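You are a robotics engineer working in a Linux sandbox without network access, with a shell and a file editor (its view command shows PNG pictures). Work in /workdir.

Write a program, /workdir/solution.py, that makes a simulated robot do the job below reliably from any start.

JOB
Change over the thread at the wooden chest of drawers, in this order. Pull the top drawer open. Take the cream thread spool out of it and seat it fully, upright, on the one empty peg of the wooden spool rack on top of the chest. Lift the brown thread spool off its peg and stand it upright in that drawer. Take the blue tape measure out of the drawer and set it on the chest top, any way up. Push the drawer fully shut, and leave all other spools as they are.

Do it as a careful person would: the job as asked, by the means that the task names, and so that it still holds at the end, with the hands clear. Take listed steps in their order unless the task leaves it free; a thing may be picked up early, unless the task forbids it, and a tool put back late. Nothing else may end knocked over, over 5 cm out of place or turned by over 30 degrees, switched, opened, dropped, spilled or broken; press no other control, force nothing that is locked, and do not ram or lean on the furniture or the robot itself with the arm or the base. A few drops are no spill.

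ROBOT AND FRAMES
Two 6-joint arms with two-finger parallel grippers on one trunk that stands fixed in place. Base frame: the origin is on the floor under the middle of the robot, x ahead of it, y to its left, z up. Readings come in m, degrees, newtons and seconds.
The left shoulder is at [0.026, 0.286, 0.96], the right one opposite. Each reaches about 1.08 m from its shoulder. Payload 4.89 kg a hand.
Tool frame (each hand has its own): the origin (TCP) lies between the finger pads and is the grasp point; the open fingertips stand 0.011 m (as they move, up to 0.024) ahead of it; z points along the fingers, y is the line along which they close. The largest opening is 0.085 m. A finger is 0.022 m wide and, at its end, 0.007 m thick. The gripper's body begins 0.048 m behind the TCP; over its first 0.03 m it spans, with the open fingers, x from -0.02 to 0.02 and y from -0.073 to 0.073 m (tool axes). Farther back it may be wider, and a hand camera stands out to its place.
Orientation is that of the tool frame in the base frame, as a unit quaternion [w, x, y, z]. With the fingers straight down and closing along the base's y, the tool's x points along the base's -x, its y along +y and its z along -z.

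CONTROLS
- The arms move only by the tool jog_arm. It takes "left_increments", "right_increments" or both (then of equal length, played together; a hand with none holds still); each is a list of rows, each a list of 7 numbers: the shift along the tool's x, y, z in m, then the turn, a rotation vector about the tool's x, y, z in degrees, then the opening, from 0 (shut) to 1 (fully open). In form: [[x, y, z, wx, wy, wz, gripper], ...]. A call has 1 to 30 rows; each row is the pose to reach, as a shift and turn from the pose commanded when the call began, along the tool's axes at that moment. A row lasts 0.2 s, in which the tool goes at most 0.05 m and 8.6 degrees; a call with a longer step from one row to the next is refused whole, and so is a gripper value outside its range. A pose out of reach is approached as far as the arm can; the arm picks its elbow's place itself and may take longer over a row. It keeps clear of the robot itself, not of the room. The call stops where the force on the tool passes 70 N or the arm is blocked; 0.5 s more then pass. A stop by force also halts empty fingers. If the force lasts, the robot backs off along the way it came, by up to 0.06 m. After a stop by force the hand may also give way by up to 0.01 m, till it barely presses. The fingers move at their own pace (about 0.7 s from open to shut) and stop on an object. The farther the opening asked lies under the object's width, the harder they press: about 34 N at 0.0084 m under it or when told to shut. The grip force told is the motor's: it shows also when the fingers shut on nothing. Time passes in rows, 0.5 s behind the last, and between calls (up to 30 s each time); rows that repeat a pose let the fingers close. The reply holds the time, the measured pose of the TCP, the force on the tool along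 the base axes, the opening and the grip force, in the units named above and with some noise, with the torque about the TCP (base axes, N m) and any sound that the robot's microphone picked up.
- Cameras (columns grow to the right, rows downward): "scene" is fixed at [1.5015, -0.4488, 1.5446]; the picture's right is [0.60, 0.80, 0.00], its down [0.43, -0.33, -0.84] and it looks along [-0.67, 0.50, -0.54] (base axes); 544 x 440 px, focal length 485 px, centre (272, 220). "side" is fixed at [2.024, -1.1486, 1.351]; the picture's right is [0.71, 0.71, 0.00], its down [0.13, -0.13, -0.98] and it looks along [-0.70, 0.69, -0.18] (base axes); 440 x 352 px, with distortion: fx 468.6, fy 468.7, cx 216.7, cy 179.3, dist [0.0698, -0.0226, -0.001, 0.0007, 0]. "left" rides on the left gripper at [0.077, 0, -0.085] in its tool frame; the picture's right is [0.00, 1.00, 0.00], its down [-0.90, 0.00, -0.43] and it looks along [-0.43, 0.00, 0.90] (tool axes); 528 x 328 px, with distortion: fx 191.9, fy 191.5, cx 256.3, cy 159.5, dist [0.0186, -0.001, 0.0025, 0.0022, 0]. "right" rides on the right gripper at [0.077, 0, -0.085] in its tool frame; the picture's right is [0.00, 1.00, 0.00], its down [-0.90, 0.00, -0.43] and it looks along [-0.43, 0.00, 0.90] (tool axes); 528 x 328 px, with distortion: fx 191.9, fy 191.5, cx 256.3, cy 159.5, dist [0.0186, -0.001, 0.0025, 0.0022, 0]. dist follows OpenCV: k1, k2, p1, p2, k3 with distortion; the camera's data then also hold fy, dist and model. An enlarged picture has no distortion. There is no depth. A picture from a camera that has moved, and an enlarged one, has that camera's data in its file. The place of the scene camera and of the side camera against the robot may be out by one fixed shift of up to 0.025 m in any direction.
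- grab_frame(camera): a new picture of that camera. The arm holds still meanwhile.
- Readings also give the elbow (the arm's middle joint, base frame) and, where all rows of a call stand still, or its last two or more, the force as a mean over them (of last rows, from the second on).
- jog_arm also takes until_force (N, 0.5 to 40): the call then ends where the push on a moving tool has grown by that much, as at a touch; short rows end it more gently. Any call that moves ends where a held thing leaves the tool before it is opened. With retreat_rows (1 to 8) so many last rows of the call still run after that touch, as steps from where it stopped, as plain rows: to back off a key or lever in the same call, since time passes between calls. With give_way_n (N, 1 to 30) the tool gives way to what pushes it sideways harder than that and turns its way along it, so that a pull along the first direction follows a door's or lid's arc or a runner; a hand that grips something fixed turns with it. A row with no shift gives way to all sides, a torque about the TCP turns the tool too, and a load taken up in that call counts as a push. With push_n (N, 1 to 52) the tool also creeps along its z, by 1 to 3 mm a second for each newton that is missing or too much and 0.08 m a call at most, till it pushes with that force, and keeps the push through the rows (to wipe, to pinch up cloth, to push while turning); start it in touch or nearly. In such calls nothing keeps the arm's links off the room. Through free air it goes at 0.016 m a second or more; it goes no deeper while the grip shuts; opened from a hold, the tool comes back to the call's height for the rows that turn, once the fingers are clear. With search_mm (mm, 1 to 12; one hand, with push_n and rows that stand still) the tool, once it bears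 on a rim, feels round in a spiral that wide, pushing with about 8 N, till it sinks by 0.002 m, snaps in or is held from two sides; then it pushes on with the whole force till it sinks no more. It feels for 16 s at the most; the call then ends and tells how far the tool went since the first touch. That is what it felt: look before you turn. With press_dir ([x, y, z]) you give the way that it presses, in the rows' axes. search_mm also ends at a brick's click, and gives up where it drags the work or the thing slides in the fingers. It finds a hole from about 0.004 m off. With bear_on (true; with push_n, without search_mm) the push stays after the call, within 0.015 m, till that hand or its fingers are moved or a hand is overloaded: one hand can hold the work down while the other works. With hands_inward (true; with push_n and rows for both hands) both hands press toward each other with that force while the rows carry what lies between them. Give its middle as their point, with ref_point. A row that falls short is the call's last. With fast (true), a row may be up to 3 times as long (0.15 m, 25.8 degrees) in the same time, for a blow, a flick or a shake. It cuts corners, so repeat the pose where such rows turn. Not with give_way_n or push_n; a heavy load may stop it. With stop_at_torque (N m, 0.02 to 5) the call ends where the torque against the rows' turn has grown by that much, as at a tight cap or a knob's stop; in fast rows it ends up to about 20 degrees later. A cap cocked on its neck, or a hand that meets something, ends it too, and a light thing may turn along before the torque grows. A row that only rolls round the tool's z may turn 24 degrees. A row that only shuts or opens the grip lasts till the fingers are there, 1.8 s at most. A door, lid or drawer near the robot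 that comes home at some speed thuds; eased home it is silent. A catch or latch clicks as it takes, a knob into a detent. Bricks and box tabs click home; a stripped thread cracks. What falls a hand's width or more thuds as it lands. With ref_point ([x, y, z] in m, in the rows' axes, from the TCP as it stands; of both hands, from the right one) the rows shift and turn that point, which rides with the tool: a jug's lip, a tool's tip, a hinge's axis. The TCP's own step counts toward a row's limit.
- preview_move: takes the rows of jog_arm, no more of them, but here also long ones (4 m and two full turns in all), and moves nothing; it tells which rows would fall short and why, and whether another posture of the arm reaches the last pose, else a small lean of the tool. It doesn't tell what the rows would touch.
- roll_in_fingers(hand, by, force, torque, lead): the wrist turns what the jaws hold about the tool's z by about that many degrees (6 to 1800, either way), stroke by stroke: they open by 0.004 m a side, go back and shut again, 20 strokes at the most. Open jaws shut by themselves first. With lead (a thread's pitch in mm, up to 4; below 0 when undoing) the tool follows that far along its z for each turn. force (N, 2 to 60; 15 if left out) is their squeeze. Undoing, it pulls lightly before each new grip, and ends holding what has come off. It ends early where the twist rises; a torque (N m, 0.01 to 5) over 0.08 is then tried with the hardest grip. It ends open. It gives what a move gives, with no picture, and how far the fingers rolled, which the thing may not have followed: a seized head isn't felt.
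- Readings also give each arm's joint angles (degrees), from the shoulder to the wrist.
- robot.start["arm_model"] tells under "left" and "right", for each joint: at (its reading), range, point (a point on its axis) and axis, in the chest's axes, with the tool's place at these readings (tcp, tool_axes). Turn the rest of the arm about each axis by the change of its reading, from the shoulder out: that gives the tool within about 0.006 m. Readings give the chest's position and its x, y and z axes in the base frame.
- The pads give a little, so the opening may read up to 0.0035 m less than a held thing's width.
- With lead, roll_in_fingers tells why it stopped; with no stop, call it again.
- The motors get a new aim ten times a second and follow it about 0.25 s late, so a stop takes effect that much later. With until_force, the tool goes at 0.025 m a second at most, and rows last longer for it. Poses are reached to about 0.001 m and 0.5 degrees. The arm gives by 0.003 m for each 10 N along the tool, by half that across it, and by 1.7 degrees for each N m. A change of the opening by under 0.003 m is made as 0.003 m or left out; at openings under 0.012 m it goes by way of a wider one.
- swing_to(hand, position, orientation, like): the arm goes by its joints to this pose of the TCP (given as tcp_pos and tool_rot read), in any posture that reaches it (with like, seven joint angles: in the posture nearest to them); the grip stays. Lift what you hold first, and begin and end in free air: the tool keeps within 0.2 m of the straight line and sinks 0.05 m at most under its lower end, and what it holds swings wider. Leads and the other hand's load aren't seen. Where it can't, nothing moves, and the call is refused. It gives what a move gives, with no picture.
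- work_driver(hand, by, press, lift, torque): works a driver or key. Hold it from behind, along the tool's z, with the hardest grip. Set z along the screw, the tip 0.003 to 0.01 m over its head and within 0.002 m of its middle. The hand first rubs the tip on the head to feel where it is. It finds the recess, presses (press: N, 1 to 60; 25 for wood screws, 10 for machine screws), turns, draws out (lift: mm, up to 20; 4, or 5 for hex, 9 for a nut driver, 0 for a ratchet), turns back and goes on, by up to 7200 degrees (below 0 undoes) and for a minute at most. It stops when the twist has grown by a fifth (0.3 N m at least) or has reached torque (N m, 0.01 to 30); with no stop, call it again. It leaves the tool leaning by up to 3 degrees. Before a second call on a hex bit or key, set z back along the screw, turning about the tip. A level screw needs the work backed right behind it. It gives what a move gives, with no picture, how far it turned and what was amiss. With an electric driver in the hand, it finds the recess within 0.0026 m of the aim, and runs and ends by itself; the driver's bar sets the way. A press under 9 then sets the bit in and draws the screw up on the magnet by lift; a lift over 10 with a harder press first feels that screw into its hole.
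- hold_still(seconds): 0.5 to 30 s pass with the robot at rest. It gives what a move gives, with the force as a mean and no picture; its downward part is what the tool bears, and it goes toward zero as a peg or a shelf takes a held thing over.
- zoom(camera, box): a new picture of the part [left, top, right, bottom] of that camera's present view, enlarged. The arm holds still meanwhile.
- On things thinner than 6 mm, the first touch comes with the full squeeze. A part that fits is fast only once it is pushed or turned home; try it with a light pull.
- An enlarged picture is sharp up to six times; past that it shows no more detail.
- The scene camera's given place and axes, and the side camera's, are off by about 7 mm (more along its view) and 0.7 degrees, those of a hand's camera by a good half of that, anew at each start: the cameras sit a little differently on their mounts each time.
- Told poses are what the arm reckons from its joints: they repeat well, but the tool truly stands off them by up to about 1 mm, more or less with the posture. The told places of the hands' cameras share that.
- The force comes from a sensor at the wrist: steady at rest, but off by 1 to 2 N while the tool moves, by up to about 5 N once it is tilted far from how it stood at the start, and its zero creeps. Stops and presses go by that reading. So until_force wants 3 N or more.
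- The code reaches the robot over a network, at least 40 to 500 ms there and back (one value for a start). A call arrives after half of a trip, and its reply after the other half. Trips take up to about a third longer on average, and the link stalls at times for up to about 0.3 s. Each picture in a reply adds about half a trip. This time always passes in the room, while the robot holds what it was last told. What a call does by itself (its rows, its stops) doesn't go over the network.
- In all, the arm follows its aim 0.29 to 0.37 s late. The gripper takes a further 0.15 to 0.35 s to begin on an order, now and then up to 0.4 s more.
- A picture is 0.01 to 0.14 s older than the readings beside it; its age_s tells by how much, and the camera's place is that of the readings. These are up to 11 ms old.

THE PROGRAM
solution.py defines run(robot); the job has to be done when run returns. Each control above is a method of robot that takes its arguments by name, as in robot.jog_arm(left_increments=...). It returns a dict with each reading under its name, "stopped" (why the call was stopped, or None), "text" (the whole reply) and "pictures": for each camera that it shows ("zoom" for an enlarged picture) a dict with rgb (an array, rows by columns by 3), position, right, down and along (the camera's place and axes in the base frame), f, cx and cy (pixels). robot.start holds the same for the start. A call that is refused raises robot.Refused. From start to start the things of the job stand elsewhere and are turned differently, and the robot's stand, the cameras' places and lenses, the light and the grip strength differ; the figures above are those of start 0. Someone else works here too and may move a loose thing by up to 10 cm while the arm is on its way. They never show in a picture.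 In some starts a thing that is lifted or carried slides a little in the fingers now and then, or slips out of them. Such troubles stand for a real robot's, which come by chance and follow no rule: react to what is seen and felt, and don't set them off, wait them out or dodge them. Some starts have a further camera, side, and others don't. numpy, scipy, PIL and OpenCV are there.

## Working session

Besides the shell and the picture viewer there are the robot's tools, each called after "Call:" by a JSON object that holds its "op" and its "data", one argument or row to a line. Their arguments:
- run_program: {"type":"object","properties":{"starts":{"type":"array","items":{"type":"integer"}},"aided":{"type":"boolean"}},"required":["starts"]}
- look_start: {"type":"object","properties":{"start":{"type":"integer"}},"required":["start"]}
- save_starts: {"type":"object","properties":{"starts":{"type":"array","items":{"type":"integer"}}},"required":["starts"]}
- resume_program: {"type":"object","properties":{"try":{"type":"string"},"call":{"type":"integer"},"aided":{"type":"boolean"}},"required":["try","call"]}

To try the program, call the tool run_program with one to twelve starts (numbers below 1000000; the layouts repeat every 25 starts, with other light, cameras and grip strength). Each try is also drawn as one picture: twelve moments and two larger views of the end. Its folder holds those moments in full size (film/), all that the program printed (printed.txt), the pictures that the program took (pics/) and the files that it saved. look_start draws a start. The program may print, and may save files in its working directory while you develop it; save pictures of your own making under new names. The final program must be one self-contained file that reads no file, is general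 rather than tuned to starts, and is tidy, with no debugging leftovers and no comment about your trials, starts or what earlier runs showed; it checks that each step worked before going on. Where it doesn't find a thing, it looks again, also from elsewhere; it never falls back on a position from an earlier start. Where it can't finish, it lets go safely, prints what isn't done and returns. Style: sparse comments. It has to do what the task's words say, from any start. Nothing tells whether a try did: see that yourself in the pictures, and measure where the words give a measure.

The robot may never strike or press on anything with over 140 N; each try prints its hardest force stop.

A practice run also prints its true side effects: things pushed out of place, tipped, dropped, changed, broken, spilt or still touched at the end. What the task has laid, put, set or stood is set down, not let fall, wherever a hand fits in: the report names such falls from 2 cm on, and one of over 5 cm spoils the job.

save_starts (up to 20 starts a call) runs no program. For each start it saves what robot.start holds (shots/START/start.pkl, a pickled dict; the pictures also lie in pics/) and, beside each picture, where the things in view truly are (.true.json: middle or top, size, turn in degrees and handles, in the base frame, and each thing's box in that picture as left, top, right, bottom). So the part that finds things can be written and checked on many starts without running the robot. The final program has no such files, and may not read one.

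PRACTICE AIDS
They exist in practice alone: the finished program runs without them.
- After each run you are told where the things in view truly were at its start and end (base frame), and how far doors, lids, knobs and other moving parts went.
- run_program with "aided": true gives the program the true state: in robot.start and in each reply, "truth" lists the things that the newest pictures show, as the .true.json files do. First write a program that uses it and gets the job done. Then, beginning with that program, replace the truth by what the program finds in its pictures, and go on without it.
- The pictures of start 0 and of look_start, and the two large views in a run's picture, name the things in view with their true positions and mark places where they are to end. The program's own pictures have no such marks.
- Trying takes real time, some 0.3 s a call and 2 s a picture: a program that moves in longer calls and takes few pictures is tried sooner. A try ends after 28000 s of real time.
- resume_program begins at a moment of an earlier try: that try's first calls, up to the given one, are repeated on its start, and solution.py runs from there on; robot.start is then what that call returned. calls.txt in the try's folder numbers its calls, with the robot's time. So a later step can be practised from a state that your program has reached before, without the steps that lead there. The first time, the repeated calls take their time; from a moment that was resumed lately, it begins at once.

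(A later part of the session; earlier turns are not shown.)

```bash
cd /workdir; cat src/0_const.py src/a_kin.py src/b_view.py src/c_world.py
```

```text
"""Thread changeover at a chest of drawers."""
import contextlib
import copy
import functools
import heapq
import itertools
import math

import cv2
import numpy as np
from scipy.ndimage import gaussian_filter, minimum_filter
from scipy.optimize import least_squares, minimize
from scipy.spatial.transform import Rotation, Slerp

UP = np.array([0.0, 0.0, 1.0])
FULL_GAP = 0.085
FINGER_BALLS = 84
BEAM = (0.06, 0, 0.775), (0.11, 0.55, 0.025)
LEANS = range(-50, 70, 5)
HALF_TURNS = np.array([0, math.pi])
NO_LOAD = np.zeros((0, 4))
JOINT_WEIGHTS = np.array([1.0, 1.0, 0.8, 0.4, 0.4, 0.25])

# Sizes of the furniture and the things; the chest's own axes are u (along the front) and v (toward the back).
TOP_HALF, TOP_Z, BOARD = np.array([0.4, 0.225]), 0.95, 0.024
FRONT_U, FRONT_V, TRAVEL, WALL = 0.383, -0.214, 0.343, 0.012
KNOB_U, KNOB_V, KNOB_Z, KNOB_WIDTH = 0.201, -0.238, 0.831, 0.034
INSIDE_U, INSIDE_V, FLOOR_Z, RIM_Z = 0.3435, (-0.183, 0.171), 0.769, 0.894
SPOOL_R, SPOOL_H, REEL_H = 0.0145, 0.054, 0.043
THREAD_LENGTH = {SPOOL_H: 0.047, REEL_H: 0.032}
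RACK_HALF, RACK_Z, PEG_H = (0.05, 0.14), 0.962, 0.038
PEGS = np.array([(u, v, 0.0) for u in (-0.023, 0.023) for v in np.arange(-2, 3) * 0.052])
SPOOL_SIZE, TAPE_SIZE = (2 * SPOOL_R, 2 * SPOOL_R, SPOOL_H), (0.072, 0.032, 0.067)

# Colours, as shares of the white of a spool's end.
CREAM, BROWN = (0.75, 0.69, 0.55), (0.31, 0.19, 0.115)
WOOD = (0.81, 0.68, 0.53)


class Trouble(Exception):
    """A step did not go as it should."""


class OutOfReach(Trouble):
    """No pose of the hand suits the purpose."""


def unit(v):
    v = np.asarray(v, float)
    return v / np.maximum(np.linalg.norm(v, axis=-1, keepdims=True), 1e-12)


def rotm(vec):
    return Rotation.from_rotvec(vec).as_matrix()


def rotv(mat):
    return Rotation.from_matrix(mat).as_rotvec()


def dot(a, b):
    return np.sum(a * b, axis=-1)


def angle_about(axis, a, b):
    return np.arctan2(dot(axis, np.cross(a, b)), dot(a, b) - dot(a, axis) * dot(b, axis))


def tool_axes(heading, lean, flip=False):
    """Fingers leaning from straight down toward the heading, closing level; the camera is above unless flipped."""
    h = np.array([math.cos(heading), math.sin(heading), 0.0])
    z = math.sin(lean) * h - math.cos(lean) * UP
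    x = (math.cos(lean) * h + math.sin(lean) * UP) * (-1 if flip else 1)
    return np.column_stack([x, np.cross(z, x), z])


class Kinematics:
    """Closed-form model of one arm."""

    JOINTS = [0, 1, 3, 4, 5, 6]

    def __init__(self, model, origin):
        j = self.JOINTS
        self.q0 = np.radians(model["at"])[j]
        self.limits = np.radians(model["range"])[j]
        self.pts = np.array(model["point"])[j] + origin
        self.axes = unit(np.array(model["axis"])[j])
        self.tcp = np.array(model["tcp"]) + origin
        self.rot = np.array(model["tool_axes"]).T
        p, a = self.pts, self.axes
        centre = p[4] + a[4] * dot(self.tcp - p[4], a[4])
        self.hand = dot(self.tcp - centre, self.rot[:, 2])
        self.offset = dot(centre - p[0], a[1])
        self.link5 = dot(centre - p[3], a[4])
        self.ahead = np.cross(a[1], UP)
        flat = lambda v: np.array([dot(v, self.ahead), v[2]])
        self.upper, self.fore = flat(p[2] - p[1]), flat(p[3] - p[2])
        self.lateral = [dot(v - p[0], a[1]) for v in p[1:4]]
        self.foot = np.array([p[0, 0], p[0, 1], p[1, 2]])

    def solve(self, pos, rot, wrist=1):
        """Joint angles, the points along the arm, and the least margin to a limit (below 0: out of reach)."""
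        pos = np.atleast_2d(pos)
        rot = np.broadcast_to(rot, (len(pos), 3, 3))
        a, z = self.axes, rot[:, :, 2]
        centre = pos - self.hand * z
        d = centre - self.foot
        radius = np.maximum(np.hypot(d[:, 0], d[:, 1]), abs(self.offset) + 1e-6)
        yaw = np.arctan2(d[:, 1], d[:, 0]) - np.arcsin(self.offset / radius)
        ahead = np.stack([np.cos(yaw), np.sin(yaw), 0 * yaw], -1)
        side = np.cross(UP, ahead)
        a5 = wrist * unit(np.cross(side, z)) * np.sign(dot(np.cross(a[1], self.rot[:, 2]), a[4]))
        w1 = centre - self.link5 * a5 - self.foot
        r, h = dot(w1, ahead), w1[:, 2]
        l1, l2 = np.linalg.norm(self.upper), np.linalg.norm(self.fore)
        cos_bend = (r * r + h * h - l1 * l1 - l2 * l2) / (2 * l1 * l2)
        bend = np.arccos(np.clip(cos_bend, -1, 1))
        lean = np.arctan2(r, h) - np.arctan2(l2 * np.sin(bend), l1 + l2 * np.cos(bend))
        lean0, fore0 = math.atan2(*self.upper), math.atan2(*self.fore)
        pitch = np.arctan2(dot(a5, ahead), a5[:, 2]) - math.atan2(dot(a[4], self.ahead), a[4][2])
        s5, s6 = dot(a[3], a[1]), dot(a[5], self.rot[:, 2])
        dq = np.stack([
            angle_about(a[0], self.ahead, ahead),
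            lean - lean0,
            bend - (fore0 - lean0),
            np.sign(s5) * (pitch - (lean + bend - fore0)),
            angle_about(a5, side, z) - angle_about(a[4], a[1], self.rot[:, 2]),
            np.sign(s6) * (angle_about(z, a5, rot[:, :, 0]) - angle_about(self.rot[:, 2], a[4], self.rot[:, 0])),
        ], -1)
        middle = self.limits.mean(1)
        q = (self.q0 + dq - middle + np.pi) % (2 * np.pi) - np.pi + middle
        margin = np.minimum(q - self.limits[:, 0], self.limits[:, 1] - q).min(1)
        margin = np.minimum(margin, np.arccos(np.clip(np.abs(dot(side, z)), 0, 1)))
        margin = np.minimum(margin, bend - 0.1)
        elbow = self.foot + l1 * (np.sin(lean)[:, None] * ahead + np.cos(lean)[:, None] * UP)
        wrist1 = self.foot + r[:, None] * ahead + h[:, None] * UP
        chain = np.stack([
            self.foot + self.lateral[0] * side, elbow + self.lateral[0] * side, elbow + self.lateral[1] * side,
            wrist1 + self.lateral[2] * side, wrist1 + self.offset * side, centre], 1)
        return q, chain, margin

    def forward(self, q):
        rot, shift = np.eye(3), 0
        for p, a, d in zip(self.pts, self.axes, (np.atleast_2d(q) - self.q0).T):
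            step = rotm(np.outer(d, a))
            rot, shift = rot @ step, shift + (rot @ (p - step @ p)[..., None])[..., 0]
        return rot @ self.tcp + shift, rot @ self.rot


class View:
    """One picture with its camera."""

    def __init__(self, pic):
        self.rgb = np.asarray(pic["rgb"])
        self.origin = np.array(pic["position"], float)
        self.axes = rotm(rotv(np.column_stack([pic["right"], pic["down"], pic["along"]])))
        self.focal = np.array([pic["f"], pic.get("fy", pic["f"])], float)
        self.centre = np.array([pic["cx"], pic["cy"]], float) - 0.5
        self.dist = np.array(pic.get("dist", np.zeros(5)), float)
        self.size = np.array(self.rgb.shape[1::-1])
        self.clear, self.tint, self.corrected = np.ones(self.rgb.shape[:2], np.uint8), np.ones(3), False

    def moved(self, shift, turn):
        """The same picture with its camera shifted and turned in its own axes."""
        view = copy.copy(self)
        view.origin, view.axes = self.origin + self.axes @ shift, self.axes @ rotm(turn)
        return view

    def hide(self, centres, radii):
        depths = (centres - self.origin) @ self.axes[:, 2]
        for px, radius, depth in zip(self.project(centres), radii, depths):
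            if depth > 0.03:
                cv2.circle(self.clear, px.round().astype(int).tolist(), int(self.focal[0] * radius / depth) + 1, 0, -1)

    def warp(self, xy):
        k1, k2, p1, p2, k3 = self.dist
        x, y = xy[..., 0], xy[..., 1]
        r2 = np.minimum(x * x + y * y, 4.0)
        gain = 1 + r2 * (k1 + r2 * (k2 + r2 * k3))
        return np.stack([x * gain + 2 * p1 * x * y + p2 * (r2 + 2 * x * x),
                         y * gain + p1 * (r2 + 2 * y * y) + 2 * p2 * x * y], -1)

    def project(self, pts):
        local = (np.asarray(pts) - self.origin) @ self.axes
        return self.warp(local[..., :2] / np.maximum(local[..., 2:], 1e-3)) * self.focal + self.centre

    def rays(self, px):
        target = (np.asarray(px, float) - self.centre) / self.focal
        xy = target
        for _ in range(6):
            xy = xy + target - self.warp(xy)
        return unit(np.concatenate([xy, np.ones_like(xy[..., :1])], -1) @ self.axes.T)

    def hit(self, px, point, normal=UP):
        ray = self.rays(px)
        return self.origin + ray * (dot(point - self.origin, normal) / dot(ray, normal))[..., None]

    def sees(self, pts, border=1):
        px = self.project(pts)
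        return np.all((px >= border) & (px <= self.size - 1 - border), axis=-1)

    def shows(self, pts):
        return self.sees(pts) & (self.sample(pts, self.clear) > 0)

    def sample(self, pts, image=None):
        image = self.rgb if image is None else image
        px = np.clip(self.project(pts), -5, 5000).astype(np.float32)
        grid = px if px.ndim == 3 else px.reshape(-1, 1, 2)
        out = cv2.remap(image, grid[..., 0], grid[..., 1], cv2.INTER_LINEAR, borderMode=cv2.BORDER_REPLICATE)
        return out.reshape(px.shape[:-1] + image.shape[2:])

    def sample_seen(self, pts, image):
        return np.where(self.sees(pts), self.sample(pts, image), math.nan)


def tip_ahead(gap):
    return 0.024 - 0.013 * (gap / FULL_GAP) ** 2.9


def hand_balls(gap):
    """The hand as balls (x, y, z, radius) in the tool frame, the fingers first."""
    tip, y = tip_ahead(gap), gap / 2
    fingers, rest = [], []
    for s in (-1, 1):
        for d in np.linspace(0.001, 0.036, 7):
            fingers += [(x, s * (y + t), tip - d, 0.001) for x in (-0.01, 0.01) for t in (0.001, 0.006)]
            fingers += [(x, s * (y + 0.004 + 0.48 * d), tip - d - 0.002, 0.003) for x in (-0.0045, 0.0045)]
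        rest += [(x, s * (y + d), tip - 0.048, 0.0105) for x in (-0.005, 0.005) for d in (0.007, 0.021)]
        rest += [(0, s * ((y + 0.023) * (1 - t) + 0.059 * t), (tip - 0.05) * (1 - t) - 0.085 * t, 0.011)
                 for t in (0.33, 0.66, 1)]
        rest += [(x, s * (y / 2 + 0.011), tip / 2 - 0.06, 0.009) for x in (-0.01, 0.01)]
        rest += [(0, s * 0.013, -0.068, 0.021), (0, s * 0.026, -0.086, 0.021)]
        rest += [(-0.043, s * 0.009, z, 0.015) for z in (-0.092, -0.112)]
    rest += [(0.027 * math.cos(t), 0.027 * math.sin(t), -0.108, 0.012) for t in np.arange(8) * math.pi / 4]
    rest += [(0, 0, z, 0.04) for z in (-0.127, -0.15, -0.175, -0.2)]
    rest += [(0.081, 0, -0.1, 0.022), (0.052, 0, -0.115, 0.011)]
    return np.array(fingers + rest)


def arm_balls(chain, rot):
    """The links as balls: upper arm (6), forearm (9), first wrist housing (2), the other wrist housings (6)."""
    shoulder, elbow_in, elbow_out, wrist1, wrist2, centre = np.moveaxis(chain, 1, 0)
    parts = [(shoulder, elbow_in, np.linspace(0, 1, 6), [0.075, 0.06, 0.055, 0.055, 0.06, 0.075]),
             (elbow_out, wrist1, np.linspace(0, 0.92, 9), [0.065] + [0.045] * 8),
             (wrist1, wrist2, [-0.22, 0.3], [0.048] * 2),
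             (wrist2, centre, [-0.27, 0.1, 0.5, 1.0], [0.048] * 4),
             (centre, centre - rot[:, :, 2], [0.03, -0.03], [0.048, 0.042])]
    pts = [a[:, None] + np.reshape(t, (1, -1, 1)) * (b - a)[:, None] for a, b, t, _ in parts]
    return np.concatenate(pts, 1), np.concatenate([r for *_, r in parts])


def ball_gap(a, ra, b, rb):
    sq = dot(a, a)[:, :, None] + dot(b, b)[:, None] - 2 * a @ np.swapaxes(b, 1, 2)
    return (np.sqrt(np.maximum(sq, 0)) - ra[:, None] - rb).min((1, 2))


class Solids:
    """Upright boxes and cylinders that the robot has to keep clear of."""

    def __init__(self):
        self.items = []

    def box(self, centre, half, yaw=0.0, rounding=0.0):
        self.items.append((np.array(centre, float), np.array(half, float), yaw, rounding))

    def post(self, foot, radius, height):
        self.box(foot + UP * height / 2, [0, 0, height / 2], 0.0, radius)

    def distance(self, pts, reach=0.16):
        """Signed distance of each point to the nearest solid, capped at reach."""
        x, y, z = (np.ascontiguousarray(pts[..., i], np.float32).ravel() for i in range(3))
        best = np.full(len(x), reach, np.float32)
        for centre, half, yaw, rounding in self.items:
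            c, s = math.cos(yaw), math.sin(yaw)
            wide = np.array([abs(c) * half[0] + abs(s) * half[1], abs(s) * half[0] + abs(c) * half[1]]) + rounding
            near = np.flatnonzero((np.abs(z - centre[2]) < half[2] + best) & (np.abs(x - centre[0]) < wide[0] + best)
                                  & (np.abs(y - centre[1]) < wide[1] + best))
            dx, dy = x[near] - centre[0], y[near] - centre[1]
            a, b = np.abs(c * dx + s * dy) - half[0], np.abs(c * dy - s * dx) - half[1]
            flat = np.hypot(np.maximum(a, 0), np.maximum(b, 0)) + np.minimum(np.maximum(a, b), 0) - rounding
            tall = np.abs(z[near] - centre[2]) - half[2]
            d = np.hypot(np.maximum(flat, 0), np.maximum(tall, 0)) + np.minimum(np.maximum(flat, tall), 0)
            best[near] = np.minimum(best[near], d)
        return best.reshape(pts.shape[:-1])
```

```bash
cd /workdir; cat src/d_chest.py src/e_things.py
```

```text
class Frame:
    """A place and a turn on the floor."""

    def __init__(self, x, y, yaw):
        self.origin, self.yaw = np.array([x, y, 0.0]), yaw
        self.axes = rotm(UP * yaw)

    def at(self, *pts):
        return self.origin + np.asarray(pts[0] if len(pts) == 1 else pts, float) @ self.axes.T

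    def local(self, pts):
        return (np.asarray(pts) - self.origin) @ self.axes

    def area(self, half, z, u=0.0, v=0.0):
        return Area(self.at(u, v, 0) * (1, 1, 0) + UP * z, half, self.yaw)


class Area:
    """A level rectangle."""

    def __init__(self, middle, half, yaw=0.0):
        self.middle, self.half, self.yaw = np.array(middle, float), np.ones(2) * half, yaw
        self.frame, self.z = Frame(*middle[:2], yaw), middle[2]

    def raised(self, rise, margin=0.0):
        return Area(self.middle + UP * rise, np.maximum(self.half + margin, 0), self.yaw)

    def grid(self, step):
        counts = np.ceil(self.half / step - 0.01)
        u, v = (np.clip(np.arange(-n, n + 1) * step, -h, h) for n, h in zip(counts, self.half))
        return self.frame.at(np.stack([*np.meshgrid(u, v), np.full((len(v), len(u)), self.z)], -1))

    def points(self, step):
        return self.grid(step).reshape(-1, 3)

    def covers(self, pts):
        return np.all(np.abs(self.frame.local(pts)[..., :2]) < self.half, axis=-1)


def warmth_and_light(rgb):
    log = np.log(cv2.GaussianBlur(rgb.astype(np.float32), (0, 0), 0.7) + 12)
    return np.dstack([log[..., 0] - log[..., 2], log[..., 1]])


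def wood_level(feature):
    """The warmth that parts wood from wall and floor."""
    warmth = feature[..., 0][feature[..., 1] > np.percentile(feature[..., 1], 40)]
    scaled = np.clip(warmth * 170 + 20, 0, 255).astype(np.uint8)
    return (cv2.threshold(scaled, 0, 255, cv2.THRESH_OTSU)[0] - 20) / 170


def search_chest(view, near=None):
    """Places for the chest, best first, at which wood ends along the rim of its top and fills its body."""
    feature = warmth_and_light(view.rgb)
    other = ((feature[..., 0] < wood_level(feature)) & (feature[..., 1] > 4.0)).astype(np.float32)
    if near is None:
        middle, reach, yaws = view.hit(view.size / 2, UP * TOP_Z), 0.6, np.radians(np.arange(0, 180, 2.5))
    else:
        middle, reach, yaws = near.origin, 0.12, near.yaw + np.radians(np.arange(-8, 9))
    step, n = 0.0125, round(reach / 0.0125)
    nu, nv = np.round(TOP_HALF / step).astype(int)

    def around(image, du=0, dv=0):
        row, col = image.shape[0] // 2 + dv, image.shape[1] // 2 + du
        return image[row - n:row + n + 1, col - n:col + n + 1]

    found = []
    for yaw in yaws:
        grid = Frame(*middle[:2], yaw).area(TOP_HALF + reach + step, TOP_Z).grid(step)
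        flat, seen = view.sample(grid, feature / np.float32([0.2, 0.4])), view.sees(grid)
        beyond, score = view.sample(grid, other) * seen, 0
        for axis, box, du, dv in ((1, (1, 2 * nv - 1), nu, 0), (0, (2 * nu - 1, 1), 0, nv)):
            rise = np.clip(np.roll(flat, -1, axis) - np.roll(flat, 1, axis), -1, 1).sum(-1) * seen
            for sign in (-1, 1):
                edge = around(cv2.blur(-sign * rise, box), sign * du, sign * dv)
                free = around(cv2.blur(np.roll(beyond, -sign, axis), box), sign * du, sign * dv)
                score += np.sqrt(np.maximum(edge, 0)) * (1 + free ** 2)
        for drop in (0, 0.25, 0.5):
            cut = grid - UP * drop
            foreign = np.where(view.sees(cut), view.sample(cut, other), np.float32(0.05))
            score *= np.exp(-2 * around(cv2.blur(foreign, (2 * nu - 3, 2 * nv - 3))))
        row, col = np.unravel_index(score.argmax(), score.shape)
        chest = Frame(*around(grid)[row, col, :2], yaw)
        facing_away = chest.local(np.zeros(3))[1] > 0
        found.append((score.max(), Frame(*chest.origin[:2], yaw + math.pi * facing_away)))
    return sorted(found, key=lambda f: -f[0])


def fit_chest(chest, views, reach):
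    """Refines the chest's place on the rim of its top; also tells how many points of the rim agree."""
    rim, out = [], []
    for axis, sign in itertools.product((0, 1), (-1, 1)):
        for t in np.arange(-TOP_HALF[1 - axis] + 0.03, TOP_HALF[1 - axis] - 0.02, 0.015):
            p = np.array([t, t, TOP_Z])
            p[axis] = sign * TOP_HALF[axis]
            rim.append(p)
            out.append(np.eye(3)[axis] * sign)
    rim, out = np.array(rim), np.array(out)
    features, misses = [warmth_and_light(view.rgb) for view in views], []
    for span in (reach, reach / 2, 0.006):
        offsets = np.arange(-span - 0.004, span + 0.0041, 0.0005)
        found, index = [], []
        for view, feature in zip(views, features):
            lines = chest.at(rim[:, None] + offsets[:, None] * out[:, None])
            along = np.cross(UP, out) @ chest.axes.T
            f = np.mean([view.sample(lines + d * along[:, None], feature) for d in (-0.005, 0, 0.005)], 0)
            drop = np.maximum((f[:, :-6] - f[:, 6:]) / (0.2, 0.4), 0).sum(-1)
            peak = drop.argmax(1)
            good = view.sees(lines).all(1) & (drop.max(1) > 0.2) & (f[..., 1].min(1) > f[:, 0, 1] - 1.3)
            good &= f[:, 0, 0] > np.percentile(feature[..., 0], 95) - 0.45
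            found.append(lines[np.arange(len(rim)), peak + 3][good])
            index.append(np.flatnonzero(good))
        found, index = np.concatenate(found), np.concatenate(index)
        start = np.array([*chest.origin[:2], chest.yaw])

        def misfit(x):
            return np.r_[dot(Frame(*x).local(found) - rim[index], out[index]), (x - start) * 0.05]

        fit = least_squares(misfit, start, loss="cauchy", f_scale=span / 5)
        chest, misses = Frame(*fit.x), np.abs(fit.fun[:-3])
    return chest, [int(np.sum((misses < 0.003) & (out[index, axis] != 0))) for axis in (0, 1)]


def find_discs(view, area):
    """The middles of the white spool ends that show in this area."""
    span = np.linalg.norm(area.middle - view.origin) / view.focal[0]
    step = float(np.clip(span * 0.8, 0.0006, 0.001))
    grid = area.grid(step)
    pale = cv2.GaussianBlur(view.rgb.astype(np.float32), (0, 0), max(0.4 * step / span, 0.3)).min(2)
    flat = view.sample(grid, pale)
    n = round(0.018 / step)
    radius = np.hypot(*np.mgrid[-n:n + 1, -n:n + 1]) * step

    def ring(image, low, high):
        kernel = ((radius >= low) & (radius <= high)).astype(np.float32)
        return cv2.filter2D(image, -1, kernel / kernel.sum())

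    white = ring(flat, 0.0065, 0.0115)
    rough = np.sqrt(np.maximum(ring(flat * flat, 0.0065, 0.0115) - white ** 2, 0))
    score = (white - ring(flat, 0, 0.003) - 2 * rough) / (white + 10)
    score *= white > 0.97 * ring(flat, 0.0155, 0.018)
    peaks = (score > 0.1) & (score == cv2.dilate(score, np.ones((n, n)))) & (white > 0.45 * np.percentile(pale, 99))
    middles = [centre_bore(view, pale, point) for point in grid[peaks & view.shows(grid)]]
    return np.reshape([middle for middle in middles if middle is not None], (-1, 3))


def centre_bore(view, pale, middle):
    """Centres a point on the bore in a spool's upper end; None if there is no bore."""
    turn = np.arange(32) * math.pi / 16
    spokes = np.c_[np.cos(turn), np.sin(turn), 0 * turn]
    radii = np.arange(0.0005, 0.0105, 0.0001)
    for _ in range(3):
        pts = middle + spokes[:, None] * radii[:, None]
        if not view.sees(pts).all():
            return None
        level = view.sample(pts, pale)
        white, dark = np.median(level[:, -25:]), level[:, :35].min(1, keepdims=True)
        if np.median(dark) > 0.85 * white or np.percentile(level[:, -25:], 8) < 0.75 * white:
            return None
        share = np.clip((white - level) / np.maximum(white - dark, 1), 0, 1)
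        share[np.arange(len(radii)) < level[:, :35].argmin(1)[:, None]] = 1
        edge = radii[0] + np.clip((share - 0.25) / 0.5, 0, 1).sum(1) * 0.0001
        middle = middle + 2 * np.mean(edge[:, None] * spokes, 0)
    colour = view.sample(middle + 0.009 * spokes).mean(0)
    is_round, is_white = 0.002 < edge.mean() < 0.0058 and edge.std() < 0.0009, np.ptp(colour) < 0.32 * colour.max()
    return middle if is_round and is_white else None


def fit_rack(tops, prior_yaw):
    """The rack's frame from the tops of the spools on it; None if they don't stand like that."""
    tops, best = tops * (1, 1, 0), (4, None)
    for a, b in itertools.combinations(tops, 2):
        if abs(np.linalg.norm(b - a) - 0.104) > 0.008:
            continue
        yaw = prior_yaw + (math.atan2(*(b - a)[1::-1]) - prior_yaw) % math.pi - math.pi / 2
        for peg in PEGS:
            frame = Frame(*((a + b) / 2 - rotm(UP * yaw) @ peg)[:2], yaw)
            miss = np.linalg.norm(tops[:, None] - frame.at(PEGS), axis=2).min(0)
            votes = np.sum(np.maximum(1 - (miss / 0.014) ** 2, 0))
            if votes > best[0]:
                best = (votes, frame)
    return best[1] and settle_rack(best[1], tops)


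def pegs_under(rack, tops):
    """The peg that each of these tops stands on, or -1."""
    miss = np.linalg.norm((tops[:, None] - rack.at(PEGS))[..., :2], axis=2)
    return np.where(miss.min(1) < 0.013, miss.argmin(1), -1)


def settle_rack(rack, tops):
    pegs, start = pegs_under(rack, tops), np.array([*rack.origin[:2], rack.yaw])

    def misfit(x):
        return np.r_[(Frame(*x).at(PEGS[pegs]) - tops)[pegs >= 0, :2].ravel(), (x - start) * 0.01]

    return Frame(*least_squares(misfit, start, loss="soft_l1", f_scale=0.0007).x)


def calibrate(views, rack):
    """The shift and turn of the hand's camera that make its views of the rack's spools agree; None if none does."""
    z, seen = RACK_Z + SPOOL_H, []
    for view in views:
        tops = find_discs(view, rack.area(np.add(RACK_HALF, 0.04), z))
        shown = fit_rack(tops, rack.yaw)
        if shown and np.linalg.norm(shown.origin - rack.origin) < 0.035:
            pegs = pegs_under(shown, tops)
            seen.append((view, view.project(tops[pegs >= 0]), pegs[pegs >= 0]))
    if len(seen) < 3:
        return None

    def misses(x):
        places, slack = Frame(*x[6:9]).at(PEGS + UP * z), x[9:].reshape(-1, 3)
        return np.concatenate([(view.moved(x[:3], x[3:6]).hit(px, UP * z - s) + s - places[pegs])[:, :2].ravel()
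                               for (view, px, pegs), s in zip(seen, slack)])

    def misfit(x):
        return np.r_[2.5 * np.arcsinh(misses(x) / 0.0005), x[:3] / 0.004, x[3:6] / 0.005, x[9:] / 0.0006]

    x = least_squares(misfit, np.r_[np.zeros(6), rack.origin[:2], rack.yaw, np.zeros(3 * len(seen))], x_scale=0.01).x
    return x[:6] if np.percentile(np.abs(misses(x)), 90) < 0.001 and np.abs(x[9:]).max() < 0.003 else None


def attitudes(headings, leans):
    return np.array([tool_axes(heading, math.radians(lean)) for heading in headings for lean in leans])


class Thing:
    """A loose thing: the middle of its foot, its length, width and height, and its turn unless it stands round."""

    def __init__(self, foot, size=SPOOL_SIZE, yaw=None, colour=None):
        self.foot, self.size, self.yaw, self.colour = np.array(foot, float), np.array(size), yaw, colour
        self.middle, self.top = self.foot + UP * size[2] / 2, self.foot + UP * size[2]
        self.lying, self.flat = yaw is not None and colour is not None, size[2] < size[1]
        self.length, self.axes = max(size), rotm(UP * (yaw or 0))

    def same(self, other, within=0.015):
        return other is not None and np.linalg.norm(self.foot - other.foot) < within

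    def is_reel(self):
        return self.length < (SPOOL_H + REEL_H) / 2

    def turn_from(self, other):
        period = math.pi / (2 if self.size[:2].min() > SPOOL_H else 1)
        return 0.0 if self.yaw is None else (self.yaw - other.yaw + period / 2) % period - period / 2

    def turned(self, turn):
        return Thing(self.foot, self.size, self.yaw + turn, self.colour)

    def turned_like(self, other):
        return self.turned(math.pi * (math.cos(self.yaw - other.yaw) < 0))

    def halfway_to(self, other):
        yaw = self.yaw and self.yaw + other.turn_from(self) / 2
        return Thing((self.foot + other.foot) / 2, self.size, yaw, self.colour)

    def holds(self):
        """Grips that keep it the same way up, each with the attitudes of the hand that take it so."""
        if self.yaw is None:
            turns, ways = np.radians(np.arange(0, 360, 5)), [(0.013, 0.005, 0, 0), (0.007, 0.012, 0, 1.5)]
        elif self.lying:
            # The pads find no hold between a reel's flanges.
            skews = (0, 15, 165) if self.is_reel() else (0, 15, 60, 75, 90, 105, 120, 165)
            turns, ways = self.yaw + HALF_TURNS, [(0.0145, 0.0165, skew, 0) for skew in skews]
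        elif self.flat:
            turns, ways = self.yaw + HALF_TURNS, [(0.0145, 0.0165, skew, 0) for skew in (0, 90)]
        else:
            turns, ways = self.yaw + HALF_TURNS, [(0.028, 0, 0, 0), (0.033, 0.004, 90, 0)]
            ways += [(0.018, ahead, skew, 130 * ahead) for ahead in (0.008, 0.018) for skew in (0, -15, 15)]
        grips = [Grip(self, lean, *way) for way in ways for lean in LEANS[::1 if self.yaw is None else 2]]
        return [(grip, grip.attitudes(turns + grip.twist)) for grip in grips]

    def raising_holds(self, yaws=None):
        """Grips on a spool lying at these turns that stand it up with a quarter turn of the hand."""
        raised, yaws = upright(self.foot, self.length, self.colour), np.array([self.yaw]) if yaws is None else yaws
        return [(Grip(raised, way * lean, 0.02, 0.0175), attitudes(yaws + way * math.pi / 2, [way * (lean - 90)]))
                for lean in range(35, 70, 5) for way in (1, -1) if way * lean in LEANS]

    def core(self):
        """The centres, in its own axes, and the radius of balls that fill it."""
        radius = self.size.min() / 2
        spans = [np.linspace(-1, 1, 3) * (s / 2 - radius) for s in self.size]
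        return np.unique(np.round(list(itertools.product(*spans)), 4), axis=0), 1.2 * radius

    def hide_in(self, views):
        centres, radius = self.core()
        for view in views:
            view.hide(self.middle + centres @ self.axes.T, np.full(len(centres), radius + 0.002))

    def add_to(self, solids):
        if self.yaw is None:
            solids.post(self.foot, self.size[0] / 2, self.size[2])
        else:
            solids.box(self.middle, self.size / 2, self.yaw)


def upright(foot, height, colour):
    return Thing(foot, (*SPOOL_SIZE[:2], height), colour=colour)


class Grip:
    """How a thing sits in a leaning hand: held so far under its top and ahead of the TCP, and turned by the skew."""

    def __init__(self, thing, lean, depth, ahead, skew=0, cost=0.0):
        self.thing, self.lean = thing, lean
        # The pads square a thing up as they close on it.
        self.skew, self.twist = math.radians(90 * round(skew / 90)), math.radians(skew - 90 * round(skew / 90))
        across = np.abs(self.attitudes(np.array([self.twist]))[0, :2, 1]) + 1e-6
        self.width = min(thing.size[:2] @ across, *((thing.size[:2] + 0.03 * across[::-1]) / across))
        self.cost = cost + 0.04 * abs(lean - 12) + 1.5 * abs(math.sin(2 * self.twist)) + 60 * self.width
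        self.opening = min(self.width + (0.0095 if self.width < 0.03 else 0.015), FULL_GAP)
        rot, (centres, radius) = self.attitudes(np.zeros(1))[0], thing.core()
        self.middle = np.array([0, 0, ahead]) - rot[2] * (thing.size[2] / 2 - depth)
        self.balls = np.c_[self.middle + centres @ rot, np.full(len(centres), radius)]

    def attitudes(self, yaws):
        return attitudes(yaws + self.skew, [self.lean])

    def tcp(self, middle, rot):
        return np.asarray(middle) - rot @ self.middle

    def standing(self, foot, rot):
        return self.tcp(foot + UP * self.thing.size[2] / 2, rot)

    def left_at(self, foot, rot):
        yaw = None if self.thing.yaw is None else math.atan2(rot[0, 1], -rot[1, 1]) - self.skew
        return Thing(foot, self.thing.size, yaw, self.thing.colour)


def side_colour(views, top):
    """The colour of a spool's thread as a share of the white of its end; None if no view shows its side."""
    samples = []
    for view in views:
        sight = view.origin - top
        toward, slope = unit(sight * (1, 1, 0)), sight[2] / max(np.hypot(*sight[:2]), 1e-6)
        across = np.cross(UP, toward)
        depths = np.arange(0.004, 0.0125, 0.001) * slope
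        depths = depths[(depths > 0.006) & (depths < 0.034)]
        pts = np.array([top + toward * (SPOOL_R - 0.002) + across * d - UP * depth
                        for depth in depths for d in (-0.004, 0, 0.004)])
        if len(pts) and view.sees(np.r_[pts, [top]], 3).all():
            white = view.sample(top + 0.009 * np.array([across, -across, toward, -toward])).mean(0)
            samples.extend((view.sample(pts) / np.maximum(white, 1))[view.shows(pts)])
    return np.median(samples, 0) if samples else None


def unlike(colour, wanted):
    """How far colours are from the wanted one; the shade counts less than the hue."""
    if colour is None:
        return math.inf
    d = np.log(np.add(colour, 0.05)) - np.log(np.add(wanted, 0.05))
    shade = d.mean(-1)
    return np.hypot(np.linalg.norm(d - shade[..., None], axis=-1), 0.5 * shade)


def find_spools(views, level):
    """The upright spools and reels on a level, each with the height that the crossing of its views gives."""
    groups = []
    for view in views:
        for point in find_discs(view, level.raised((SPOOL_H + REEL_H) / 2)):
            group = next((g for g in groups if np.linalg.norm(g[0][0] - point) < 0.018), None)
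            if group is None:
                groups.append(group := [])
            group.append((point, unit(point - view.origin)))
    spools = []
    for group in groups:
        squares = [np.eye(3) - np.outer(ray, ray) for _, ray in group] + [np.outer(UP, UP) * 1e-3]
        points = [point for point, _ in group] + [level.middle + UP * REEL_H]
        top = np.linalg.solve(sum(squares), sum(s @ p for s, p in zip(squares, points)))
        spools.append(upright([*top[:2], level.z], top[2] - level.z, side_colour(views, top)))
    return spools


def polish(cost, x, reach):
    simplex = x + np.r_[np.zeros((1, 3)), np.diag([1, 1, 30]) * reach]
    return minimize(cost, x, method="Nelder-Mead", options={"initial_simplex": simplex, "maxfev": 60}).x


def thread_map(view, colour):
    """How unlike this thread each pixel is."""
    rgb = cv2.GaussianBlur(view.rgb.astype(np.float32), (0, 0), 0.8) / view.tint
    white = np.percentile(rgb[view.clear > 0, 0], 75) / 0.8
    return np.where(view.clear > 0, np.minimum(unlike(rgb / white, colour), 0.6), math.nan).astype(np.float32)


def thread_edges(view, image, middle, yaw, length):
    """How plainly the thread ends at the two sides and the two rims of a spool that lies here."""
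    axis = np.array([-math.sin(yaw), math.cos(yaw), 0])
    side = unit(np.cross(axis, view.origin - middle))
    steps = np.linspace(-1, 1, 7)[:, None]
    line = steps * axis * (THREAD_LENGTH[length] / 2 - 0.0035)
    arc = SPOOL_R * (np.cos(0.8 * steps) * np.cross(side, axis) + np.sin(0.8 * steps) * side)
    pts = middle + np.array([[line + s * side * (SPOOL_R - 0.001 + d) for s in (-1, 1)]
                             + [arc + s * axis * (THREAD_LENGTH[length] / 2 + d) for s in (-1, 1)]
                             for d in (-0.0025, 0.0025)])
    inner, outer = view.sample_seen(pts, image)
    return outer - inner


def find_lying(views, level, colour, length):
    """The spool of this colour that lies on its side on a level, or None."""
    step, images = 0.002, [thread_map(view, colour) for view in views]
    grid = level.raised(1.3 * SPOOL_R, 0.02).grid(step)
    flats = np.array([view.sample_seen(grid, image) for view, image in zip(views, images)])
    flat = (np.nansum(flats, 0) + 0.003) / (np.isfinite(flats).sum(0) + 0.01)
    v, u = np.mgrid[-18:19, -18:19] * step
    body, end = THREAD_LENGTH[length] / 2 - 0.0045, THREAD_LENGTH[length] / 2 + 0.0075
    patches = [(0, 0, body, 0.009)] + [(0, s * 0.021, body, 0.003) for s in (-1, 1)]
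    patches += [(s * end, 0, 0.004, 0.009) for s in (-1, 1)]
    starts = []
    for yaw in np.arange(16) * math.pi / 16:
        across, along = u * math.cos(yaw) + v * math.sin(yaw), v * math.cos(yaw) - u * math.sin(yaw)
        kernels = [(np.abs(along - a) <= half_a) & (np.abs(across - b) <= half_b) for a, b, half_a, half_b in patches]
        inside, *around = (cv2.filter2D(flat, -1, kernel / kernel.sum()) for kernel in kernels)
        score = np.min(around, 0) - 1.3 * inside
        starts.append((score.max(), np.r_[grid.reshape(-1, 3)[score.argmax(), :2], level.yaw + yaw]))

    def edges(x):
        middle = np.r_[x[:2], level.z + SPOOL_R]
        steps = np.hstack([thread_edges(view, image, middle, x[2], length) for view, image in zip(views, images)])
        return np.nansum(steps, 1) / np.maximum(np.isfinite(steps).sum(1), 7)

    fits = [polish(lambda x: -edges(x).sum(), x + shift * np.array([-math.sin(x[2]), math.cos(x[2]), 0]), 0.003)
            for _, x in sorted(starts, key=lambda s: -s[0])[:4] for shift in (0, -0.008, 0.008)]
    x = max(fits, key=lambda x: edges(x).min())
    dbg("lyingfit", max(s[0] for s in starts), x, edges(x))
    return Thing([*x[:2], level.z], (2 * SPOOL_R, length, 2 * SPOOL_R), x[2], colour) if edges(x).min() > 0.04 else None


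def thread_grain(view, middle, axis, start):
    """The fine mottling of a spool's thread, unrolled about its axis and weighted by how well it shows."""
    turn, modes = np.linspace(0, 2 * math.pi, 212, endpoint=False), ("nearest", "wrap")
    outward = np.outer(np.cos(turn), start) + np.outer(np.sin(turn), np.cross(axis, start))
    pts = middle + (SPOOL_R - 0.001) * outward + np.linspace(-0.02, 0.02, 101)[:, None, None] * axis
    rgb = view.sample(pts, cv2.GaussianBlur(view.rgb.astype(np.float32), (0, 0), 0.7)) / 255
    facing = dot(unit(view.origin - pts), outward)
    shown = (facing > 0.25) & view.shows(pts)
    if shown.any():
        shown = minimum_filter(shown & (unlike(rgb, np.median(rgb[shown], 0)) < 0.25), 5, mode=modes)
    light = np.log(rgb.sum(2) + 0.04) * shown
    fine, coarse = (gaussian_filter(light, sigma, mode=modes) / (gaussian_filter(1.0 * shown, sigma, mode=modes) + 1e-6)
                    for sigma in (1, 5))
    grain = (fine - coarse) * shown
    for way in (0, 1):
        grain -= shown * grain.sum(way, keepdims=True) / (shown.sum(way, keepdims=True) + 1e-6)
    return np.clip(grain, -0.03, 0.03) * facing * rgb.mean(2)


def likeness(grain, other):
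    """How far beyond chance two grains agree, at the turn where they agree best."""
    def correlation(a, b):
        return np.fft.irfft2(np.fft.rfft2(a) * np.fft.rfft2(b).conj(), a.shape)[np.arange(-8, 9)]

    scatter = np.abs(correlation(grain ** 2, other ** 2))
    return max(np.max(correlation(grain, other) / np.sqrt(scatter + 0.001 * scatter.max() + 1e-20)) / 5 - 2.5, 0)


def top_evidence(view, spool, grain):
    """How plainly a view shows that a lying spool's top is the end that it is taken to be.

    A reel has a bore in its top alone. A spool's ends are alike, but its grain matches the given one only one way up.
    """
    across, axis, _ = spool.axes.T
    if not spool.is_reel():
        return likeness(thread_grain(view, spool.middle, axis, UP), grain)
    end, span = spool.middle + axis * spool.length / 2, np.linspace(-0.007, 0.007, 15)
    light = view.sample(end + span[:, None, None] * across + span[:, None] * UP)[..., 1]
    return 30 * max(dot(unit(view.origin - end), axis) - 0.15, 0) * (0.55 - light.min() / np.median(light))


def tape_case(flat):
    """Points on the tape measure's case, round above and squarer below, and its size."""
    turn = np.arange(16) * math.pi / 8
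    circle = np.c_[np.cos(turn), np.sin(turn)]
    corners = [(s * 0.0205, -0.018) + circle[8:] * 0.016 for s in (-1, 1)]
    layers = [(np.concatenate([circle * 0.034, *corners]), 0.015), (circle * 0.024, 0.018)]
    pts = np.concatenate([np.insert(profile, 1, s * side, 1) for profile, side in layers for s in (-1, 1)])
    order = [0, 2, 1] if flat else [0, 1, 2]
    size = np.array(TAPE_SIZE)[order]
    return pts[:, order] + UP * size[2] / 2, size


def dark_blue_patch(view, level):
    """The middle of the largest dark patch with blue in it that lies over a level."""
    rgb = cv2.GaussianBlur(view.rgb.astype(np.float32), (0, 0), 0.8)
    grid = level.grid(0.01)
    shown = view.shows(grid)
    if shown.sum() < 20:
        return None
    blue = (rgb[..., 2] > 1.15 * rgb[..., 0] + 5) & (rgb[..., 2] > 1.1 * rgb[..., 1])
    limit = 0.5 * np.percentile(view.sample(grid, rgb)[shown, 0], 60)
    dark = (rgb[..., 0] < np.minimum(limit, 1.45 * rgb[..., 1] + 5)) | blue
    n = max(int(0.008 * view.focal[0] / max(view.origin[2] - level.z, 0.1)), 3)
    dark = cv2.morphologyEx(dark.astype(np.uint8) * view.clear, cv2.MORPH_OPEN, np.ones((n, n)))
    best = (0.0007, None)
    for contour in cv2.findContours(dark, cv2.RETR_EXTERNAL, cv2.CHAIN_APPROX_NONE)[0]:
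        flat = view.hit(contour[:, 0], level.middle + UP * TAPE_SIZE[2] / 2)
        inside = cv2.drawContours(np.zeros_like(dark), [contour], 0, 1, -1) > 0
        area = cv2.contourArea(flat[:, :2].astype(np.float32))
        if best[0] < area < 0.01 and level.covers(flat.mean(0)) and blue[inside].mean() > 0.02:
            best = (area, flat.mean(0))
    return best[1]


def outline_contrast(view, light, pts, step):
    """How much darker it is just inside the outline of these points than just outside."""
    hull = cv2.convexHull(view.project(pts).astype(np.float32))[:, 0]
    ring = np.r_[hull, hull[:1]]
    along = np.r_[0, np.cumsum(np.linalg.norm(np.diff(ring, axis=0), axis=1))]
    px = np.column_stack([np.interp(np.linspace(0, along[-1], 61), along, axis) for axis in ring.T])
    middles, outward = (px[1:] + px[:-1]) / 2, unit(np.diff(px, axis=0))[:, ::-1] * (step, -step)
    outer, inner = (cv2.remap(light, (middles + s * outward)[None].astype(np.float32), None, cv2.INTER_LINEAR,
                              borderValue=math.nan)[0] for s in (1, -1))
    contrast = np.clip(outer - inner, -0.2, 0.5)
    return np.nansum(contrast) / max(np.isfinite(contrast).sum(), 42)


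def find_tape(views, level, postures=(False, True)):
    """The tape measure, on its edge or flat, from the fit of its case to the edges in the views."""
    patches = [(view, dark_blue_patch(view, level)) for view in views]
    patches = [(view, middle) for view, middle in patches if middle is not None]
    if not patches:
        return None
    guess = np.median([middle for _, middle in patches], 0)

    def cost(blur, shape):
        layers = []
        for view, _ in patches:
            sigma = max(blur * view.focal[0] / np.linalg.norm(view.origin - guess), 0.6)
            light = cv2.GaussianBlur(np.log(view.rgb[..., 0].astype(np.float32) + 12), (0, 0), sigma)
            layers.append((view, np.where(view.clear > 0, light, np.float32(math.nan)), 1.5 * sigma))
        return lambda x: -np.mean([outline_contrast(view, light, Frame(*x).at(shape + UP * level.z), step)
                                   for view, light, step in layers])

    fits = []
    for flat in postures:
        shape, size = tape_case(flat)
        rough, fine = cost(0.003, shape), cost(0.001, shape)
        places = guess[:2] + np.array(list(itertools.product(np.arange(-3, 4) * 0.007, repeat=2)))
        starts = [min(((*place, yaw) for place in places), key=rough)
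                  for yaw in np.arange(0, math.pi * (1 + flat), math.pi / (4 if flat else 12))]
        for start in sorted(starts, key=rough)[:5]:
            x = polish(fine, polish(rough, start, 0.004), 0.0015)
            fits.append((-fine(x), Thing([*x[:2], level.z], size, x[2])))
    contrast, tape = max(fits, key=lambda fit: fit[0])
    dbg("tapefit", [round(fit[0], 2) for fit in fits], tape)
    return tape if contrast > 0.2 else None


def wood_tint(views, top):
    """The camera's colour cast, from how it shows the chest's top."""
    pts = top.points(0.02)
    return np.median(np.concatenate([view.sample(pts)[view.shows(pts)] for view in views]), 0) / WOOD / 255


def bare_spots(views, top):
    """Points of the chest's top, each with the radius of bare wood round it."""
    step = 0.005
    grid = top.grid(step)
    votes = np.zeros(grid.shape[:2])
    for view in views:
        log = view.sample(grid, np.log(cv2.GaussianBlur(view.rgb.astype(np.float32), (0, 0), 1.0) + 12))
        shown = view.shows(grid)
        if shown.any():
            d = log - np.median(log[shown], 0)
            bare = (np.abs(d[..., 0] - d[..., 1]) < 0.14) & (np.abs(d[..., 1] - d[..., 2]) < 0.2) & (d[..., 1] > -0.5)
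            votes += shown * np.where(bare, 1, -1)
    free = cv2.medianBlur((votes > 0).astype(np.uint8), 3)
    room = cv2.distanceTransform(np.pad(free, 1), cv2.DIST_L2, 5)[1:-1, 1:-1] * step - step
    return grid[::2, ::2].reshape(-1, 3), room[::2, ::2].ravel()


def knob_offset(view, chest, knob):
    """How far along the front the metal knob lies from where it is expected; None if none is there."""
    span = np.arange(-0.04, 0.0401, 0.001)
    across, upward = np.meshgrid(span, span)
    rising = unit(np.cross(chest.axes[:, 0], knob - view.origin))
    grid = knob + across[..., None] * chest.axes[:, 0] + upward[..., None] * rising
    warmth, shown = view.sample(grid, warmth_and_light(view.rgb))[..., 0], view.shows(grid)
    metal = (warmth < np.median(warmth[shown]) - 0.15) & shown & (np.hypot(across, upward) < 0.03)
    return across[metal].mean() if 300 < metal.sum() < 1600 else None
```

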